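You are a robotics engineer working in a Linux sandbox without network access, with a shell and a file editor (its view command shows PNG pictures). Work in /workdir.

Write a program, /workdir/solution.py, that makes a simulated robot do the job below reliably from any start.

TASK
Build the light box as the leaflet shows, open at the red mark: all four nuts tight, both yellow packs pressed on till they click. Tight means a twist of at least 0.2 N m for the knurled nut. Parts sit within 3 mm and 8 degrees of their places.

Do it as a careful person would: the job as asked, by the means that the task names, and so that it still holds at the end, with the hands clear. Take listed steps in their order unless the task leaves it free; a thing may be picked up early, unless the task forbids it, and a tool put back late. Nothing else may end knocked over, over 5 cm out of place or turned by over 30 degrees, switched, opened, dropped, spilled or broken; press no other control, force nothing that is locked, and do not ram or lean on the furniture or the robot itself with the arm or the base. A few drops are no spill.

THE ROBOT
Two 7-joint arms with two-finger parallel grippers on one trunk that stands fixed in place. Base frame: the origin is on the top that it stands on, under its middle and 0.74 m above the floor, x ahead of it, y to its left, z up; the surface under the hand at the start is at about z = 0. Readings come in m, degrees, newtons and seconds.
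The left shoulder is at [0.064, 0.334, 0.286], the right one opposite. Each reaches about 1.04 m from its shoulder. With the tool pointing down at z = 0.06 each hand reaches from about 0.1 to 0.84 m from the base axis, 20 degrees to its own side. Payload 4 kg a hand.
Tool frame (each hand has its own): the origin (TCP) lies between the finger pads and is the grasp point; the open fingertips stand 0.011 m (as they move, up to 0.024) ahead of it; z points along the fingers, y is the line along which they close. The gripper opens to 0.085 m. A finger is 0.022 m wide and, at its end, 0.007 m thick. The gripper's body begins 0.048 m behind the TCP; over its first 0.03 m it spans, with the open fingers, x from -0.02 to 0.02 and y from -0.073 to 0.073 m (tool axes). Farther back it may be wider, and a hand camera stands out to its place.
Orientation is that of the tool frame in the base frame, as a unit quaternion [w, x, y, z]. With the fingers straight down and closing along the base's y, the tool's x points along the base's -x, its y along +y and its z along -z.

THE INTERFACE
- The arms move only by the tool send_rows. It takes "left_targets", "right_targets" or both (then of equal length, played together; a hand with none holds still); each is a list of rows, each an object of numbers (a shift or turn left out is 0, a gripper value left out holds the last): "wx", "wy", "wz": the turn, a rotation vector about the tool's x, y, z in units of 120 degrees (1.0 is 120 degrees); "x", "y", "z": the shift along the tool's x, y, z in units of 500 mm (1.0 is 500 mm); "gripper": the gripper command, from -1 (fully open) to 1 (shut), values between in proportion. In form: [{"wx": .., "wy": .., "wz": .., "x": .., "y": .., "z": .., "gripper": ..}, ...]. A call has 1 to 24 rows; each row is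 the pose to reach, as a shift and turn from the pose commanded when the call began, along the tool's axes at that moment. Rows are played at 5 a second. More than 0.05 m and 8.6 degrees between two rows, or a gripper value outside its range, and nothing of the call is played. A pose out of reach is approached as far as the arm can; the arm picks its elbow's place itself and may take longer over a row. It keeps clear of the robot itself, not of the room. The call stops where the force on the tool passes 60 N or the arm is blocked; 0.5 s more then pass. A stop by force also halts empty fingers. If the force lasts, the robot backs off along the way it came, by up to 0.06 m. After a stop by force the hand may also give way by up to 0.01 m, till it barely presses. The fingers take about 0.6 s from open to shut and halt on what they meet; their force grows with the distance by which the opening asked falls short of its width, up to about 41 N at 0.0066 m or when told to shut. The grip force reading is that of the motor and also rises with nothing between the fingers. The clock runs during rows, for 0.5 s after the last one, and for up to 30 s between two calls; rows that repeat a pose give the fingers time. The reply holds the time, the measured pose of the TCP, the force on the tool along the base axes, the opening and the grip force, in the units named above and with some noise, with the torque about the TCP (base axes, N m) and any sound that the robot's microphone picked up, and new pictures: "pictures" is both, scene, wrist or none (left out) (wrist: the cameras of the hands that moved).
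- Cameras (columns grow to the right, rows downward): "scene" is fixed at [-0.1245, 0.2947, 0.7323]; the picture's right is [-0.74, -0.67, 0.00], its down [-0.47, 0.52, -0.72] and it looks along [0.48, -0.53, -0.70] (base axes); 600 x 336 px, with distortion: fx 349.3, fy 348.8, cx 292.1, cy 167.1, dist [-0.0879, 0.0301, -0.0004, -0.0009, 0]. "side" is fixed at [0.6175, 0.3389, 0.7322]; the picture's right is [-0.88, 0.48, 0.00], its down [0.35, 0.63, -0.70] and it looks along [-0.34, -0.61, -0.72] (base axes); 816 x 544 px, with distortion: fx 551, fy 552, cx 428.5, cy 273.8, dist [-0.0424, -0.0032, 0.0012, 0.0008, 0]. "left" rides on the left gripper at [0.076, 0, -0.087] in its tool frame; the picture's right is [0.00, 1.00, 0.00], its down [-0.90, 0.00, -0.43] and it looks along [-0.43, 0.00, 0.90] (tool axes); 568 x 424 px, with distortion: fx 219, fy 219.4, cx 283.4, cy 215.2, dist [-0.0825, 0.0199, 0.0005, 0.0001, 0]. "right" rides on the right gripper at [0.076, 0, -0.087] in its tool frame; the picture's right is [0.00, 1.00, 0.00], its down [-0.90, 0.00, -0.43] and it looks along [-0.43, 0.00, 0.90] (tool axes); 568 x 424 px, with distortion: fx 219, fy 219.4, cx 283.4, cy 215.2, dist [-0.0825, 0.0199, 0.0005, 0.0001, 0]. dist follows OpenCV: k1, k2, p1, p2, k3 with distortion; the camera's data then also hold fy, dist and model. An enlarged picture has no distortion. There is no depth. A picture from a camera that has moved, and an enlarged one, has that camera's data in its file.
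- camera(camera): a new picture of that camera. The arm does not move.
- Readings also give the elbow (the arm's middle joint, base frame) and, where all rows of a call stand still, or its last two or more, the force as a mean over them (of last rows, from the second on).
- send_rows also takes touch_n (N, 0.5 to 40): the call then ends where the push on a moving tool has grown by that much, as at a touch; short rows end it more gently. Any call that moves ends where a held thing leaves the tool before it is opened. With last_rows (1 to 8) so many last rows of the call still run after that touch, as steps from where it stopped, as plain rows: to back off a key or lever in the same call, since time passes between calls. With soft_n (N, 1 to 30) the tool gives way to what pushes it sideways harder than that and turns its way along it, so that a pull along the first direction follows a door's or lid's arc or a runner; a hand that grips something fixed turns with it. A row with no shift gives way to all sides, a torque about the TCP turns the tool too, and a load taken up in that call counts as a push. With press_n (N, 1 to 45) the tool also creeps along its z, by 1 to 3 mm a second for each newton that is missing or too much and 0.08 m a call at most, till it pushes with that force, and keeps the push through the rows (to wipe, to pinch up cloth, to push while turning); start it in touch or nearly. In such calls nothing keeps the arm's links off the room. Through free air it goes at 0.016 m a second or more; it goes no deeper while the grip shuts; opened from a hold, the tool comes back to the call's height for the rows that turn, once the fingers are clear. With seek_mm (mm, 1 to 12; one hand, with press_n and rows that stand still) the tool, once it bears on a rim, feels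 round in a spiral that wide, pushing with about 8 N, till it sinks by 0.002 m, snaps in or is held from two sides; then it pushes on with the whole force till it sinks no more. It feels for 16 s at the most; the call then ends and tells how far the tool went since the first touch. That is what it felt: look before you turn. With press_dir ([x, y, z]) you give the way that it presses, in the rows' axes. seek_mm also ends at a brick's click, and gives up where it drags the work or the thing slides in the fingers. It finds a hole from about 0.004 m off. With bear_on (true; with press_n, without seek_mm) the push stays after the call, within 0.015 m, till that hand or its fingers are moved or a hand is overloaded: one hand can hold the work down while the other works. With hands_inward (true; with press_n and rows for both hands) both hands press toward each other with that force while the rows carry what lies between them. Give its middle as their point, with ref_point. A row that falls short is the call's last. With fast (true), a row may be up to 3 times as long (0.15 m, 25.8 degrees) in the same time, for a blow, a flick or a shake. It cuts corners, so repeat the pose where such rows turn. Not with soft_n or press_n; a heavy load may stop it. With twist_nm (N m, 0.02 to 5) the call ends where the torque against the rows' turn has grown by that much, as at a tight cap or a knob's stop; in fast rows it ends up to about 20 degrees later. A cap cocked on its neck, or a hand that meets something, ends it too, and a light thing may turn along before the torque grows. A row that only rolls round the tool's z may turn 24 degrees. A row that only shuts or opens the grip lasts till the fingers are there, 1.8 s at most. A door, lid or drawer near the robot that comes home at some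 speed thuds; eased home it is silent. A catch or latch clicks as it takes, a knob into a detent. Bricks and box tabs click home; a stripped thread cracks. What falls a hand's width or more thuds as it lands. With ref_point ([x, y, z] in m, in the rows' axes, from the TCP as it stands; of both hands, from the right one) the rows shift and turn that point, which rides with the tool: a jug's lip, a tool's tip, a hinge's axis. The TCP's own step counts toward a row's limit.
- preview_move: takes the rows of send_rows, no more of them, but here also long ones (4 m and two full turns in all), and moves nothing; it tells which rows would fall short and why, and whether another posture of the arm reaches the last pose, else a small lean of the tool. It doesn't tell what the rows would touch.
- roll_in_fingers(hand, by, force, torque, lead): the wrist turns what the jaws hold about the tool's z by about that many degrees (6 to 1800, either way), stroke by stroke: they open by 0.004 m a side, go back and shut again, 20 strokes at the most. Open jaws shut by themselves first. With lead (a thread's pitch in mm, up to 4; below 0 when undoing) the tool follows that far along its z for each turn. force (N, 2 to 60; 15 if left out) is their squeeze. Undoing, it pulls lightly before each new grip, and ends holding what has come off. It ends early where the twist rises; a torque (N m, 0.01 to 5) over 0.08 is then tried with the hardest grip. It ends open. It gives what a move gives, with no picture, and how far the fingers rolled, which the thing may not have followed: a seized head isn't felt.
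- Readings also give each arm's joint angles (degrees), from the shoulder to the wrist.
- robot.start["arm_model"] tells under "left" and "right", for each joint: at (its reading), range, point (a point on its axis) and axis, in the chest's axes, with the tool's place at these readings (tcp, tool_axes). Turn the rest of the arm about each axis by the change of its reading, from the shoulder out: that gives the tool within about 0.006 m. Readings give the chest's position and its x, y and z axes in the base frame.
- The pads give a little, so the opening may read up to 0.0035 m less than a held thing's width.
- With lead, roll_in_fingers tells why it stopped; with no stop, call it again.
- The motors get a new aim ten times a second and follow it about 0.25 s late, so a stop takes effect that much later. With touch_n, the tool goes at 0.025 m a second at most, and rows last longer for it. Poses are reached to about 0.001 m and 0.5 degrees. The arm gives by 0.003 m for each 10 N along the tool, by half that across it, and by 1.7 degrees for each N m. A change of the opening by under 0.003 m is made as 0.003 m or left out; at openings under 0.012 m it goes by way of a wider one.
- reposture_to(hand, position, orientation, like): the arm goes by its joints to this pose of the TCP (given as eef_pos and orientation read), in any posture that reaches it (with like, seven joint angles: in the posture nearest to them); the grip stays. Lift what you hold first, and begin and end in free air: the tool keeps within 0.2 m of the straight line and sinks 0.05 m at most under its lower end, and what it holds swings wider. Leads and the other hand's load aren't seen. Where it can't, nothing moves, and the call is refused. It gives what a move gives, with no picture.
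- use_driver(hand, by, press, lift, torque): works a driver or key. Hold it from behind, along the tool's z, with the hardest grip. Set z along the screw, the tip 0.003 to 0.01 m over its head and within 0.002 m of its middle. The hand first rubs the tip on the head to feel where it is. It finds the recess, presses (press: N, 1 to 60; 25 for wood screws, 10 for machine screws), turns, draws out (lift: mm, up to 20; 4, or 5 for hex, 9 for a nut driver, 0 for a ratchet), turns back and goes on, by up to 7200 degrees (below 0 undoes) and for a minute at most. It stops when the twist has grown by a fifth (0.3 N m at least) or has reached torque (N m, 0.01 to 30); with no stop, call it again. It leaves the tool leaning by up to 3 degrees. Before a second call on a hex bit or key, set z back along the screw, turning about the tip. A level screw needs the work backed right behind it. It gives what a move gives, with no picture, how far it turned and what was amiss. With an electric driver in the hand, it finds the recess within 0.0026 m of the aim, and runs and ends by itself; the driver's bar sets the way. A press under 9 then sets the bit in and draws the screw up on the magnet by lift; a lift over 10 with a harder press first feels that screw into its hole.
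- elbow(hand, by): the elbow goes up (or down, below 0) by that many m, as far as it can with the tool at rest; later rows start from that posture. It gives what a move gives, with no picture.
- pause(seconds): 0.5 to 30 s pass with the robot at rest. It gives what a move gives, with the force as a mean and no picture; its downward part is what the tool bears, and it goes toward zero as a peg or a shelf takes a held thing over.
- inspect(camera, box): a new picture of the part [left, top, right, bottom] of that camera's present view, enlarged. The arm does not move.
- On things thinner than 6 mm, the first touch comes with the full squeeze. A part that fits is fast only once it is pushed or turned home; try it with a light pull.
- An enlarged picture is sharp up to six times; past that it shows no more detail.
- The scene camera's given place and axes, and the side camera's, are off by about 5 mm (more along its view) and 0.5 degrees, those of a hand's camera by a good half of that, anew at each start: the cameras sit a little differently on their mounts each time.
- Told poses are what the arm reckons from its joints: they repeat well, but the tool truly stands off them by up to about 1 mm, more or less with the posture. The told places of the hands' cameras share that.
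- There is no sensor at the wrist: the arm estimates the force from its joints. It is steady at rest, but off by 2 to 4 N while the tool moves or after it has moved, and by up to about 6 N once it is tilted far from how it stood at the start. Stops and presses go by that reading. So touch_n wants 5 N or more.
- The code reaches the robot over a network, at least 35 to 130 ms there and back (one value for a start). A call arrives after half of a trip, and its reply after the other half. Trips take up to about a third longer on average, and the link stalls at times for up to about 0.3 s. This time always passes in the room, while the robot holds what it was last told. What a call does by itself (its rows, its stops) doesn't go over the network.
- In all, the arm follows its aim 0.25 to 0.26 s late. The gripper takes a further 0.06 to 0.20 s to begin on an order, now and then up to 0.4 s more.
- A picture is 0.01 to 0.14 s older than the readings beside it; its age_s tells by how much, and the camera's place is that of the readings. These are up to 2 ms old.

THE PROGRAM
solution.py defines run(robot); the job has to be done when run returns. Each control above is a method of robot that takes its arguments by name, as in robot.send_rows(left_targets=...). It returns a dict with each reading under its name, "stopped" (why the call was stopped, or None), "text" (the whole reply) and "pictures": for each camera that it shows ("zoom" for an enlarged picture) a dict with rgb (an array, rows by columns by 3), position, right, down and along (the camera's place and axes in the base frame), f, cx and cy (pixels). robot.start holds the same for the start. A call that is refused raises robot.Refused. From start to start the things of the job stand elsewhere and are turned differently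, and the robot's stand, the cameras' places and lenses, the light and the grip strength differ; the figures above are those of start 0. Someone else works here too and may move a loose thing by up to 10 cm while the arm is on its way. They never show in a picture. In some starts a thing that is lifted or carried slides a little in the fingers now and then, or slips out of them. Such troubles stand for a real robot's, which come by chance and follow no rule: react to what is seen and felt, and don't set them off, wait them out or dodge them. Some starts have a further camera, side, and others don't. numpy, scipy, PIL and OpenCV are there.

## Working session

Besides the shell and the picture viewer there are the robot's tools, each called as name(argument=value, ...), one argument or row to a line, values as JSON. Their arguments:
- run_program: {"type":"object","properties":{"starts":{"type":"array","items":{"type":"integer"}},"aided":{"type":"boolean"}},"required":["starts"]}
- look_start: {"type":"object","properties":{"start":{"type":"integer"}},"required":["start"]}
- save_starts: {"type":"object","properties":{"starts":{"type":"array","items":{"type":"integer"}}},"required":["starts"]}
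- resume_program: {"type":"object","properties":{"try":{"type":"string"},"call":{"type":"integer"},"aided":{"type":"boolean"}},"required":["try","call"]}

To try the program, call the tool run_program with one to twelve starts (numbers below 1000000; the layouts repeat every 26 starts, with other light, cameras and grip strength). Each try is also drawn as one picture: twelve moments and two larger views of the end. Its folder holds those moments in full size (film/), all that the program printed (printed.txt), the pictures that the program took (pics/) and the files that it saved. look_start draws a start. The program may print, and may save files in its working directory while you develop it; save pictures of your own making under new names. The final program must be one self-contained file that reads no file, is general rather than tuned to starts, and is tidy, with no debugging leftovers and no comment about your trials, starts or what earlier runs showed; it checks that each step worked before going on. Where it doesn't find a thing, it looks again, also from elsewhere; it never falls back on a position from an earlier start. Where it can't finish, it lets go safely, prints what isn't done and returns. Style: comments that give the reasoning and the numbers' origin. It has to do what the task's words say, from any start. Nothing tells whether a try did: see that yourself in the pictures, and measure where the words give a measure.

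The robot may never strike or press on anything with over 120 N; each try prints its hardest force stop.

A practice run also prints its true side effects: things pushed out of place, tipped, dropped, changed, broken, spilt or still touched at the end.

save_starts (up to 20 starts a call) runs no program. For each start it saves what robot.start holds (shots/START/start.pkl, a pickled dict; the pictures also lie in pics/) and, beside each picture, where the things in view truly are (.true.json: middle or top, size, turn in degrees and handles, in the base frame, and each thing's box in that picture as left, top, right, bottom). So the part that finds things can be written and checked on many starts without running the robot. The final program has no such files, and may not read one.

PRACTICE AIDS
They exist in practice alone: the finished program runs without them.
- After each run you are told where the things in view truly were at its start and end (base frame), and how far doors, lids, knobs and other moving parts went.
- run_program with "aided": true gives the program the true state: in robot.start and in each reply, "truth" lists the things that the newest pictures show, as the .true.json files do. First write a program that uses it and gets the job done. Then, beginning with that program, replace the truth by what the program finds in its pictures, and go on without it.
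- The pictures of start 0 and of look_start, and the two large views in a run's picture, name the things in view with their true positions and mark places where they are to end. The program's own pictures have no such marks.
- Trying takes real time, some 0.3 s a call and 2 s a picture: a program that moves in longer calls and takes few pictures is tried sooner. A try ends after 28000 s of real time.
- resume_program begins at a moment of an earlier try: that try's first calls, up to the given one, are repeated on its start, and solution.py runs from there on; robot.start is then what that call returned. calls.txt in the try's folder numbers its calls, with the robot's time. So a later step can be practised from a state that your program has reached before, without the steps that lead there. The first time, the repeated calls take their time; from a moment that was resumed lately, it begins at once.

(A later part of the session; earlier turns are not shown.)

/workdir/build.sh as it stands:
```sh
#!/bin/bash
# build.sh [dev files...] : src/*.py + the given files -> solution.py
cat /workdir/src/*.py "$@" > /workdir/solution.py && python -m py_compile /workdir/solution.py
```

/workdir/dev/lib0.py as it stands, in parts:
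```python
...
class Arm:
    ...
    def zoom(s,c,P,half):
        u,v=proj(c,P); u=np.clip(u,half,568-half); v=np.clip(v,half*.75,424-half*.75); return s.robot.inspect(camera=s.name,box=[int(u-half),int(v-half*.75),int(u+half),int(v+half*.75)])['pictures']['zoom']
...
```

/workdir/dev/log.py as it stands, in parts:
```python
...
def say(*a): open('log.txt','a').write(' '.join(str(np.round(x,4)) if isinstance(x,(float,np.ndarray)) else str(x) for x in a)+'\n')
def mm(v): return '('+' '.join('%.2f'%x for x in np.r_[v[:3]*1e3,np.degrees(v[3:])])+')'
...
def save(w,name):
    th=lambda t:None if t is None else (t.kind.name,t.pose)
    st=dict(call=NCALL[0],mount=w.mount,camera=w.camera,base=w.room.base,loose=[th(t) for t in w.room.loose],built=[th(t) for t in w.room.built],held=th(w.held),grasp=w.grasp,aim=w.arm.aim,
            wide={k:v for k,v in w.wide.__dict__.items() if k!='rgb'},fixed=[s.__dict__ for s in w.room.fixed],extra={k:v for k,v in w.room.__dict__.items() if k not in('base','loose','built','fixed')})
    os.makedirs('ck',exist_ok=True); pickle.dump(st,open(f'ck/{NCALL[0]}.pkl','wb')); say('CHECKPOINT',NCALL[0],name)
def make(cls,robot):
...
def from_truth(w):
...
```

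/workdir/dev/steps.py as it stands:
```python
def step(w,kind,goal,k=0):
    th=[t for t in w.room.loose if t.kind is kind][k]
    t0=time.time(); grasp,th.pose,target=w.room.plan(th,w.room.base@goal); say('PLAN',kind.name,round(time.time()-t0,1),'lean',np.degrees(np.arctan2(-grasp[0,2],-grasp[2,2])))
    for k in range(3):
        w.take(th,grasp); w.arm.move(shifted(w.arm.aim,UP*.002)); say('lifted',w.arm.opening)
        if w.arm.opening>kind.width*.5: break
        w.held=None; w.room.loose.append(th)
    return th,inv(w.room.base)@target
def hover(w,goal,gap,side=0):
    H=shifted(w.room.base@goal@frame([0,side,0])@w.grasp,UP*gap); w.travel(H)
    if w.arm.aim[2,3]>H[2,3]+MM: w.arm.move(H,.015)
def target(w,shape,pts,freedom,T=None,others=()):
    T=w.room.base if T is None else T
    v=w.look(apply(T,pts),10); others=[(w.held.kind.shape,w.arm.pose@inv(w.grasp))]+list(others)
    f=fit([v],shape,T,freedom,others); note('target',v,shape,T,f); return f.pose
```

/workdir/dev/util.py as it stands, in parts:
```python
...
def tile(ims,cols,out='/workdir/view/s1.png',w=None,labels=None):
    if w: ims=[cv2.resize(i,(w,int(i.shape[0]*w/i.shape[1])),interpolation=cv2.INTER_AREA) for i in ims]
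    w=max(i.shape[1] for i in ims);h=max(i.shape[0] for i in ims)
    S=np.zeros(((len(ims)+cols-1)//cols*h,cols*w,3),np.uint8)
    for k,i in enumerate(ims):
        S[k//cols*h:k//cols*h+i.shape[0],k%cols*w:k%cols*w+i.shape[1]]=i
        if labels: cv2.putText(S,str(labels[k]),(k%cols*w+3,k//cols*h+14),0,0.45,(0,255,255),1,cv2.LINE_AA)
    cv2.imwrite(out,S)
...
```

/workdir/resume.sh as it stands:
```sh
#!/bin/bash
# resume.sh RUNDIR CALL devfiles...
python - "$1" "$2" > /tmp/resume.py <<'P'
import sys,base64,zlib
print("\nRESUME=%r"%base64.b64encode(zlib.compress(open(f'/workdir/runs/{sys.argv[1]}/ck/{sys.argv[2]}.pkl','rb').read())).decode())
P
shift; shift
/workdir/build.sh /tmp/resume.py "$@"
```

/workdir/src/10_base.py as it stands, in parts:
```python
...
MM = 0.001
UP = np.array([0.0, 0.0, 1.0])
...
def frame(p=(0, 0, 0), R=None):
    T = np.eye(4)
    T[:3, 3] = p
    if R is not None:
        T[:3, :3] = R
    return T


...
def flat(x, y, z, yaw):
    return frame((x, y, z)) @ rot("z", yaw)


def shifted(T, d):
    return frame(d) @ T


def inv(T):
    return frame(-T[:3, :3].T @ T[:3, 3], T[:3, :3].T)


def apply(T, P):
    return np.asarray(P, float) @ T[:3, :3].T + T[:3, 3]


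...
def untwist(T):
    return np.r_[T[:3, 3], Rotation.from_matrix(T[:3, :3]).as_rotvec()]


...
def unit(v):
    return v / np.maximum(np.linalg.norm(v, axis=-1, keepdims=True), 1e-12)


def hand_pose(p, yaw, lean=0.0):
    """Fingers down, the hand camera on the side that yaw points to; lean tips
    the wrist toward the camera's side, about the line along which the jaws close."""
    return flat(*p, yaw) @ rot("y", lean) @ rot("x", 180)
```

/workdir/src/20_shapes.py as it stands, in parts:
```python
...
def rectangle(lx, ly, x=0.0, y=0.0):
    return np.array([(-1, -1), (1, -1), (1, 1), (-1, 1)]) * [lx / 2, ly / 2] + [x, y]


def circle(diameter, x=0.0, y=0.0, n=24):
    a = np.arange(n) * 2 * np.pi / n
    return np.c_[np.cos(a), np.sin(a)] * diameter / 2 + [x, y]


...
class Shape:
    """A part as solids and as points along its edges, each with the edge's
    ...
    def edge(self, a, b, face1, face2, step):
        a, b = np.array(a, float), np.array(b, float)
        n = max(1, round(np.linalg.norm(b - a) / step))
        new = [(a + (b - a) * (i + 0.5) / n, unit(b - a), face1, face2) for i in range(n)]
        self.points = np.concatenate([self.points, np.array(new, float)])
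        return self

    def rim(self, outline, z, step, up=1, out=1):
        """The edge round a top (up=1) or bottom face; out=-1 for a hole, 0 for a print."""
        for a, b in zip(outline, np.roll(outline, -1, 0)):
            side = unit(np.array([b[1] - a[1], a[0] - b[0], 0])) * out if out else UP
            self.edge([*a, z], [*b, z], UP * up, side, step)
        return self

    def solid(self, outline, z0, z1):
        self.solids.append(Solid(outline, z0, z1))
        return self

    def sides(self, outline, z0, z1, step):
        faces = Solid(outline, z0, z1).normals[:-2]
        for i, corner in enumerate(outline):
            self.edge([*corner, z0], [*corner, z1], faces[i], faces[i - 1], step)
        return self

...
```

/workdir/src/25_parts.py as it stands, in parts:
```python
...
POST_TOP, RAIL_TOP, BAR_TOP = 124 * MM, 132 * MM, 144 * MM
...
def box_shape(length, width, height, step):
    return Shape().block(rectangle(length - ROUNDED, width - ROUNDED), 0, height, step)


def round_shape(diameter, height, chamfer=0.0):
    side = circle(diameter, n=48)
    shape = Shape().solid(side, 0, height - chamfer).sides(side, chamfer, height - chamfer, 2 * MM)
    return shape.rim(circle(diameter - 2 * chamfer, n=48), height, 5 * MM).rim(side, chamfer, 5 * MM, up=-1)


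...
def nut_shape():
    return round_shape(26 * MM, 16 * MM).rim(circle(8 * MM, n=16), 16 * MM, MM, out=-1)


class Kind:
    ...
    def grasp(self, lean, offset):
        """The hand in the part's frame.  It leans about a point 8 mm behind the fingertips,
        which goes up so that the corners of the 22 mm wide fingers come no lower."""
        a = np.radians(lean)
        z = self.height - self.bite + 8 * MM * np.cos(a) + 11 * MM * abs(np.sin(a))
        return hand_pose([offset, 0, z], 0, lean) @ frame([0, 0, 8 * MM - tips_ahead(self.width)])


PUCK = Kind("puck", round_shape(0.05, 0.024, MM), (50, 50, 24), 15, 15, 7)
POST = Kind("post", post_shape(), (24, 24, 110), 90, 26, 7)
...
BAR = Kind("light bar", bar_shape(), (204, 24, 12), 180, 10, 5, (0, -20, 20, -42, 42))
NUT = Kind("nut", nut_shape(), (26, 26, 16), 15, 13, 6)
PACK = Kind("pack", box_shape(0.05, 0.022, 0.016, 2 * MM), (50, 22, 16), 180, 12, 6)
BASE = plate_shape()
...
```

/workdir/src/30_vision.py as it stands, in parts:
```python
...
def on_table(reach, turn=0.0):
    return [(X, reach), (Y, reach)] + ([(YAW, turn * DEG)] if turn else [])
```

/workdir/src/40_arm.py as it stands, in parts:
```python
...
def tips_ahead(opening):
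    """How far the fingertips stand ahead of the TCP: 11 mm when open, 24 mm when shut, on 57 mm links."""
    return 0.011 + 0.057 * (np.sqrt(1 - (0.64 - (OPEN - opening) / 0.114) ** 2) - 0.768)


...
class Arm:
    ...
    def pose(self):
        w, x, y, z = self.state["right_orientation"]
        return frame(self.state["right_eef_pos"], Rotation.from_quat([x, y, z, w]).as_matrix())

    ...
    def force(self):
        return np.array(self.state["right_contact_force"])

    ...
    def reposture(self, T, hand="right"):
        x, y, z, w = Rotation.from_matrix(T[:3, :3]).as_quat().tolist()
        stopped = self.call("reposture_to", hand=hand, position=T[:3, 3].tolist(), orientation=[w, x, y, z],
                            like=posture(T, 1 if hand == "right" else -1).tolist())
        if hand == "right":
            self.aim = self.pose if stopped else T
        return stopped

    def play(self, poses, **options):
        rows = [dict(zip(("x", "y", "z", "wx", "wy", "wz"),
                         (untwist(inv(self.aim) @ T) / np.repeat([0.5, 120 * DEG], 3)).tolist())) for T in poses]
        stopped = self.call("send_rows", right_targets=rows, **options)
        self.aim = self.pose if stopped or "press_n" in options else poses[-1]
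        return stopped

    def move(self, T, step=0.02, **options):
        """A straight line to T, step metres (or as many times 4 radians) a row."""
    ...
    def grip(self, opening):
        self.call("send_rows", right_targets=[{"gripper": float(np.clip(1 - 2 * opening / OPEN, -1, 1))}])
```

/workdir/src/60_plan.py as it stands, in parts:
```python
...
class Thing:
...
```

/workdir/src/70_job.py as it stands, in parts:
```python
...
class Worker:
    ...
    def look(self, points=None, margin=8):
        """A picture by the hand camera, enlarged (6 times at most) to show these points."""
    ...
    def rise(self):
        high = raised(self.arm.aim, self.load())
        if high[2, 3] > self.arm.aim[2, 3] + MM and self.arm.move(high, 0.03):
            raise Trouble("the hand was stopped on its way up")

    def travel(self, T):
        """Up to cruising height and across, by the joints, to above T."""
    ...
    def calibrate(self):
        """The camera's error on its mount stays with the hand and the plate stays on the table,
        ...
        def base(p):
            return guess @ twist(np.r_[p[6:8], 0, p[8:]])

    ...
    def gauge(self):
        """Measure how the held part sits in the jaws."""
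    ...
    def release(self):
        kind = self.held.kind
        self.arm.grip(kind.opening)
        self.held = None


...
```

View /workdir/view/s1.png

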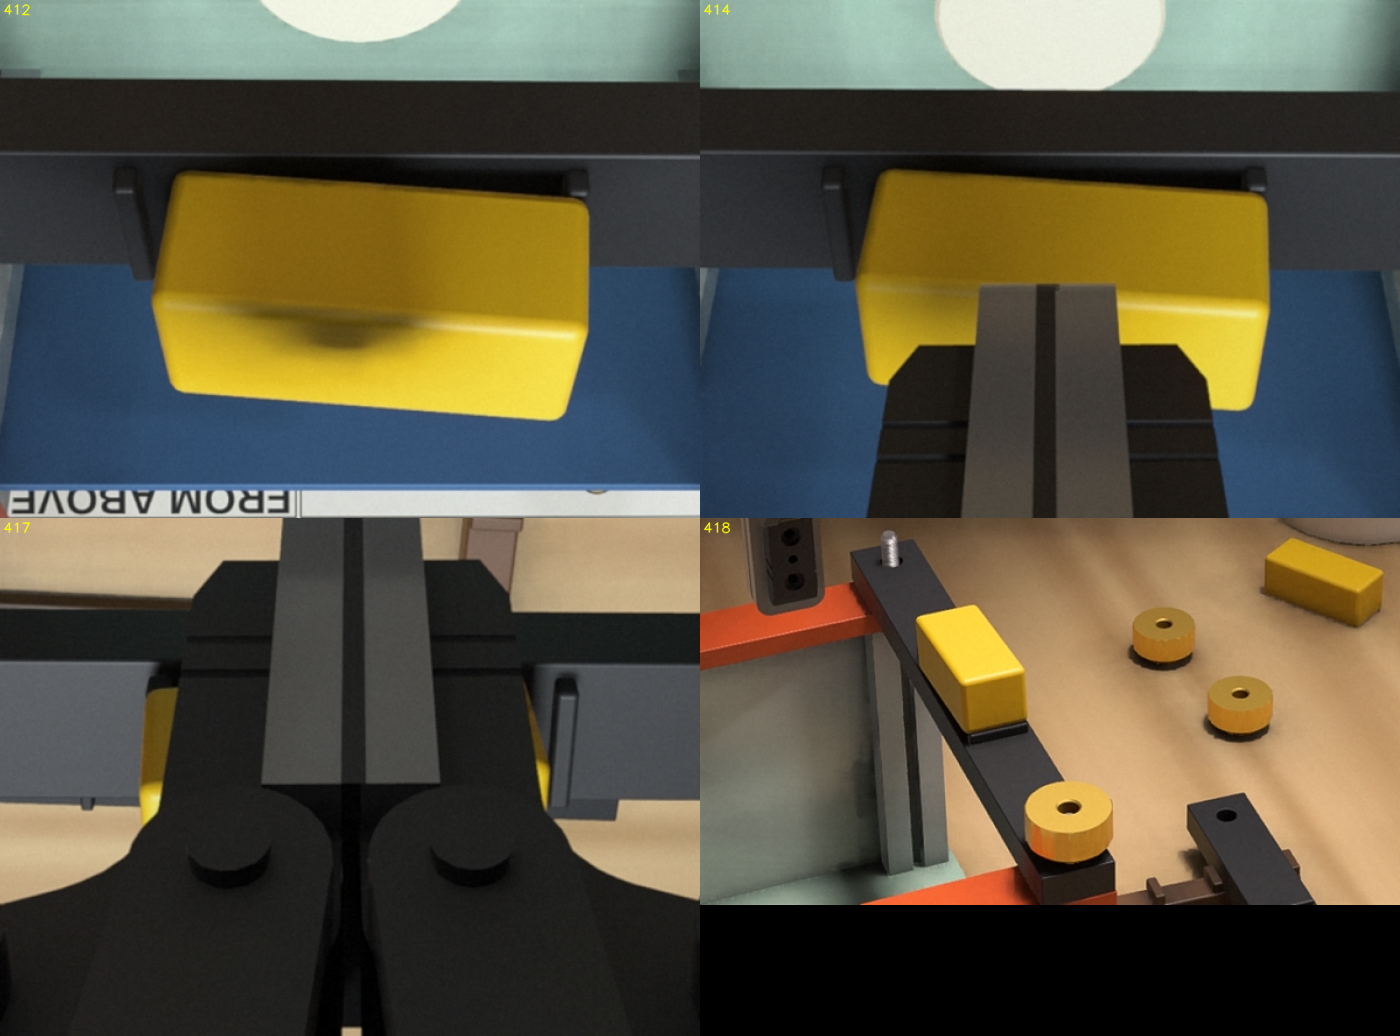

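```bash
cd /workdir && python - <<'E'
s=open('src/25_parts.py').read()
s=s.replace('''def round_shape(diameter, height, chamfer=0.0):
    side = circle(diameter, n=48)
    shape = Shape().solid(side, 0, height - chamfer).sides(side, chamfer, height - chamfer, 2 * MM)
    return shape.rim(circle(diameter - 2 * chamfer, n=48), height, 5 * MM).rim(side, chamfer, 5 * MM, up=-1)
''','''def round_shape(diameter, z0, z1, chamfer=0.0):
    side, low, high = circle(diameter, n=48), z0 + chamfer, z1 - chamfer
    shape = Shape().solid(side, z0, high).sides(side, low, high, 2 * MM)
    return shape.rim(circle(diameter - 2 * chamfer, n=48), z1, 5 * MM).rim(side, low, 5 * MM, up=-1)


def pack_shape(length=50 * MM, width=22 * MM, height=20 * MM, r=2.5 * MM):
    """The pack's edges are so round that only its silhouette is sharp."""
    shape = Shape().solid(rectangle(length - r, width - r), r / 2, height - r / 2)
    inner = rectangle(length - 2 * r, width - 2 * r)
    for a, b in zip(inner, np.roll(inner, -1, 0)):
        side = unit(np.array([b[1] - a[1], a[0] - b[0], 0]))
        for z, up in ((height - r, UP), (r, -UP)):
            faces = [side * np.cos(t) + up * np.sin(t) for t in np.linspace(0, np.pi / 2, 7)]
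            for f, g in zip(faces, faces[1:]):
                out = unit(f + g) * r
                shape.edge(np.r_[a, z] + out, np.r_[b, z] + out, f, g, np.linalg.norm(b - a) / 16)
    return shape
''')
s=s.replace("return round_shape(26 * MM, 16 * MM).rim(","return round_shape(26 * MM, 4 * MM, 16 * MM).rim(")
s=s.replace("round_shape(0.05, 0.024, MM)","round_shape(0.05, 0, 0.024, MM)")
s=s.replace('box_shape(0.05, 0.022, 0.016, 2 * MM), (50, 22, 16), 180, 12, 6','pack_shape(), (50, 22, 20), 180, 14, 6')
open('src/25_parts.py','w').write(s)
E
cat > dev/x9.py <<'E'
def run(robot):
    w=make(Worker,robot); a=w.arm; a.aim=a.pose; w.held=None; w.rise(); pics=[]
    th=Thing(PACK,flat(.3266,-.2476,0,-59.5)); w.room.loose.append(th)
    th,goal=step(w,PACK,flat(0,-.065,BAR_TOP,0)); say('width',a.opening); g0=w.grasp.copy()
    hover(w,goal,.05,.045); w.gauge(); save(w,'pack held'); say('gauge',mm(untwist(g0@inv(w.grasp))))
    bar=[t for t in w.room.built if t.kind is BAR][1]; T=w.room.base@bar.pose
    S=target(w,BAR.shape,PACK.corners+[0,0,.012],on_table(.005,2),T)
    H=S@frame(UP*.012)@w.grasp; say('seat',H[:3,3]); a.move(shifted(H,UP*.03),.01); a.move(shifted(H,UP*.01),.01); w.look(apply(w.room.base@goal,PACK.corners),30)
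    a.move(shifted(H,-UP*.004),.001,touch_n=5); say('above seat',(a.pose[2,3]-H[2,3])*1e3); w.look(apply(w.room.base@goal,PACK.corners),30)
    for k in range(24):
        st=a.play([shifted(a.aim,-UP*.001)]); say('PRESS',k,(a.pose[2,3]-H[2,3])*1e3,a.force)
        if st or a.force[2]>45: break
    a.aim=a.pose; a.play([a.aim]); w.release(); w.rise(); a.grip(0)
    a.move(shifted(a.aim,-UP*.05),.002,touch_n=5); say('top',a.pose[2,3]-tips_ahead(0))
    a.play([a.aim]*10,press_n=40); say('PRESSN',a.pose[2,3]-tips_ahead(0),a.force)
    w.rise(); T=w.room.base@goal
    w.travel(hand_pose(T[:3,3]+[-.03,0,.05],180,35)); w.look(apply(T,PACK.corners),20)
E
./resume.sh 015_start9 263 dev/log.py dev/steps.py dev/x9.py
```

```text
(no output)
```

resume_program(
  try="015_start9",
  call=271,
  aided=true,
)

```text
start 9: the program ran to its end; ended at 679 s after 55 calls; force stops 0; side effects: none; picture: runs/020_start9/film.png
truly, at the start (base frame, m): light box base middle [0.415, -0.042, 0.078], turned -90.0 degrees; grooved post middle [0.471, -0.183, 0.065], turned -86.0 degrees; grooved post middle [0.476, -0.253, 0.065], turned -86.0 degrees; grooved post middle [0.407, -0.188, 0.065], turned -86.0 degrees; grooved post middle [0.413, -0.258, 0.065], turned -86.0 degrees; diffuser panel middle [0.378, 0.231, 0.059], turned -100.0 degrees; diffuser panel middle [0.417, 0.224, 0.059], turned -100.0 degrees; backdrop panel middle [0.456, 0.217, 0.059], turned -100.0 degrees; sample puck middle [0.507, -0.387, 0.012], turned -165.0 degrees; top rail middle [0.19, 0.212, 0.016], turned -92.0 degrees; light bar middle [0.238, -0.005, 0.02], turned -94.0 degrees; top rail middle [0.246, 0.21, 0.016], turned -92.0 degrees; light bar middle [0.292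, -0.008, 0.02], turned -94.0 degrees; knurled nut middle [0.19, -0.179, 0.008], turned -151.0 degrees; knurled nut middle [0.077, -0.117, 0.008], turned 176.0 degrees; knurled nut middle [0.271, -0.219, 0.008], turned -174.0 degrees
truly, at the end (base frame, m): light box base middle [0.415, -0.042, 0.078], turned -90.0 degrees; grooved post middle [0.35, 0.049, 0.069], turned -90.0 degrees; grooved post middle [0.349, -0.131, 0.069], turned -90.0 degrees; grooved post middle [0.479, -0.132, 0.069], turned -90.0 degrees; grooved post middle [0.48, 0.048, 0.069], turned -90.0 degrees; diffuser panel middle [0.414, -0.131, 0.068], turned 180.0 degrees; diffuser panel middle [0.416, 0.049, 0.068], turned 180.0 degrees; backdrop panel middle [0.48, -0.041, 0.068], turned -90.0 degrees; sample puck middle [0.415, -0.042, 0.02], turned 180.0 degrees; top rail middle [0.414, -0.131, 0.128], turned 180.0 degrees; light bar middle [0.238, -0.004, 0.02], turned -93.0 degrees; top rail middle [0.416, 0.048, 0.128], turned 180.0 degrees; light bar middle [0.35, -0.042, 0.14], turned -91.0 degrees; knurled nut middle [0.19, -0.179, 0.008], turned -151.0 degrees; knurled nut middle [0.077, -0.117, 0.008], turned 176.0 degrees; knurled nut middle [0.35, 0.049, 0.152], turned -109.0 degrees
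```

```bash
cd /workdir; sed 's/right joints allow.*\]//' runs/020_start9/log.txt | grep -vE "^[0-9]+ send 1 .*[0-9]  *$" | cut -c1-250 | tail -50; python - <<'E'
exec(open('dev/util.py').read())
fs=sorted(glob.glob('runs/020_start9/fits/*.jpg'))+sorted(glob.glob('runs/020_start9/pics/*zoom.png'))[-3:]
tile([cv2.imread(f) for f in fs],4,w=400)
E
```

```text
275 send 4  t 630.6 p 326.1 -247.3 60.2 F [1.4, 1.2, -2.5] T [-0.46, 0.21, 0.06] w 21.8 42.0  
lifted 0.0218
width 0.0218
277 send 6  t 633.3 p 326.1 -246.5 225.5 F [0.1, 1.6, -1.2] T [-0.11, -0.03, -0.01] w 21.8 42.2  
278 repo 0  t 640.0 p 304.8 -41.6 224.8 F [0.6, 2.0, -1.0] T [-0.4, 0.02, 0.03] w 21.8 41.2  
  FIT 2 gauge pack q 0.61 n 54 (0.33 -0.62 0.00 0.18 -0.00 -0.32)
  FIT 3 gauge free pack q 0.91 n 54 (-1.22 -0.57 -1.50 -0.18 4.42 -0.01)
CHECKPOINT 279 pack held
gauge (-1.22 -0.57 -1.50 -0.18 4.42 -0.01)
  FIT 4 target  q 0.82 n 131 (-0.82 -0.07 0.00 0.00 0.00 -0.63)
seat [ 0.3495 -0.0441  0.1756]
281 send 5  t 642.0 p 350.1 -43.9 205.1 F [2.6, 0.4, -2.3] T [-0.19, 0.36, 0.15] w 21.8 41.5  
282 send 2  t 643.0 p 349.8 -44.1 185.1 F [-0.4, 0.9, -1.2] T [-0.05, -0.19, -0.01] w 21.8 41.9  
284 send 14 {'touch_n': 5} t 646.2 p 349.8 -44.9 176.7 F [0.9, -0.4, 0.2] T [-0.27, -0.02, -0.03] w 21.8 41.7 stopped in row 12 (right hand): the force on the tool changed by as much as was asked; the commanded pose now  
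above seat 1.1309
PRESS 0 1.0309 [ 0.7 -0.1  2. ]
PRESS 1 0.9309 [ 0.5 -0.2  3.9]
PRESS 2 0.8309 [ 0.9 -1.   5.9]
PRESS 3 0.6309 [ 0.  -1.4  7.5]
PRESS 4 0.5309 [ 0.9 -1.7  7.8]
PRESS 5 0.1309 [-0.9 -0.7  9.8]
PRESS 6 0.1309 [ 0.  -1.4 12. ]
PRESS 7 0.0309 [-0.5 -1.7 14.4]
PRESS 8 0.0309 [-1.  -1.8 16. ]
PRESS 9 0.0309 [-1.3 -2.  18.7]
PRESS 10 -0.3691 [-3.7 -1.8 20.4]
PRESS 11 -0.4691 [-4.  -2.3 21.2]
PRESS 12 -0.4691 [-2.7 -3.6 23.5]
PRESS 13 -0.5691 [-3.8 -3.  24. ]
PRESS 14 -0.6691 [-2.3 -2.8 26.1]
PRESS 15 -0.7691 [-2.5 -3.3 28.3]
PRESS 16 -0.8691 [-3.1 -3.9 30.3]
303 send 1  t 660.6 p 349.8 -44.5 173.3 F [-3.2, -4.4, 31.1] T [-0.71, 0.26, -0.02] w 21.8 42.3   | heard: snap
PRESS 17 -2.2691 [-3.2 -4.4 31.1]
PRESS 18 -2.2691 [-5.2 -5.7 33.7]
PRESS 19 -2.2691 [-5.4 -6.1 35.7]
PRESS 20 -2.3691 [-5.7 -6.7 38. ]
PRESS 21 -2.3691 [-6.  -7.2 39.9]
PRESS 22 -2.3691 [-6.3 -7.8 42.1]
PRESS 23 -2.5691 [-6.8 -8.2 44. ]
310 send 1  t 666.2 p 350.0 -44.5 173.0 F [-6.7, -8.1, 43.7] T [-0.57, 0.35, 0.01] w 21.8 41.7  left_mean force: [0.8, -0.11, 0.71] | right_mean force: [-6.55, -8.13, 43.75] | 
311 send 1  t 667.6 p 349.7 -44.7 172.9 F [1.1, 0.7, -0.1] T [-0.22, 0.07, -0.02] w 33.7 0.1  left_mean force: [0.62, -0.07, 0.93] | right_mean force: [1.13, 0.54, 0.01] | 
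312 send 2  t 668.6 p 349.7 -44.8 199.4 F [1.2, 1.3, -1.0] T [-0.49, 0.16, -0.17] w 33.7 0.0  
313 send 1  t 669.8 p 349.7 -44.6 199.2 F [1.3, 0.9, -1.4] T [-0.48, 0.13, -0.04] w 0.0 34.3  left_mean force: [0.63, -0.03, 0.93] | right_mean force: [1.34, 0.98, -1.14] | 
314 send 24 {'touch_n': 5} t 671.9 p 349.2 -45.4 188.8 F [0.3, 1.7, -0.3] T [-0.31, 0.02, 0.17] w 0.0 33.3 stopped in row 7 (right hand): the force on the tool changed by as much as was asked; the commanded pose now l 
top 0.1649
315 send 10 {'press_n': 40} t 674.5 p 349.2 -45.1 188.3 F [-7.7, -10.7, 40.6] T [-0.84, 0.28, 0.17] w 0.0 31.9  left_mean force: [0.68, 0.0, 0.88] | right_mean force: [-6.65, -8.91, 33.43] | 
PRESSN 0.1644 [ -7.7 -10.7  40.6]
316 send 2  t 675.4 p 349.7 -43.9 199.8 F [0.9, 0.9, -1.1] T [-0.21, 0.05, -0.03] w 0.0 33.6  
317 repo 0  t 678.9 p 320.0 -41.7 220.7 F [-0.6, 0.9, -1.0] T [-0.16, -0.39, -0.15] w 0.0 33.7  
```

View /workdir/view/s1.png

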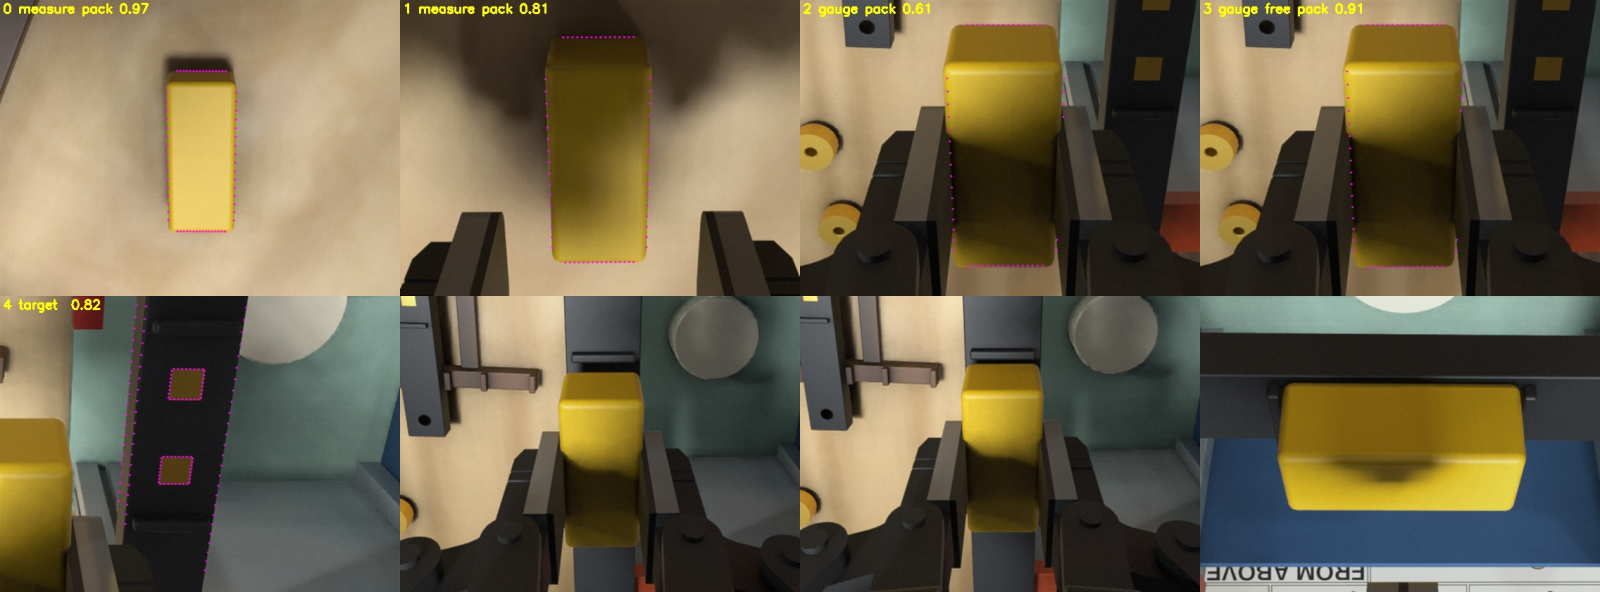

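```bash
cd /workdir
cat > dev/x12.py <<'E'
def run(robot):
    w=make(Worker,robot); a=w.arm; pics=[]
    a.reposture(hand_pose([0.3,0.55,0.36],40),'left'); from_truth(w); y=w.room.base[1,3]
    for p in [(.42,-.17),(.45,y-.27),(.62,max(y-.25,-.45)),(.45,y),(.42,min(y+.24,.08)),(.22,min(y+.24,.08)),(.22,y-.05),(.22,y-.27)]:
        w.travel(hand_pose([*p,.35],0)); c=robot.camera(camera='right')['pictures']['right']; pics.append((c,a.pose,a.opening))
    w.calibrate()
    pickle.dump(dict(truth=robot.start['truth'],pics=pics,mount=w.mount,base=w.room.base),open('survey.pkl','wb'))
E
./build.sh dev/log.py dev/steps.py dev/x12.py
```

```text
(no output)
```

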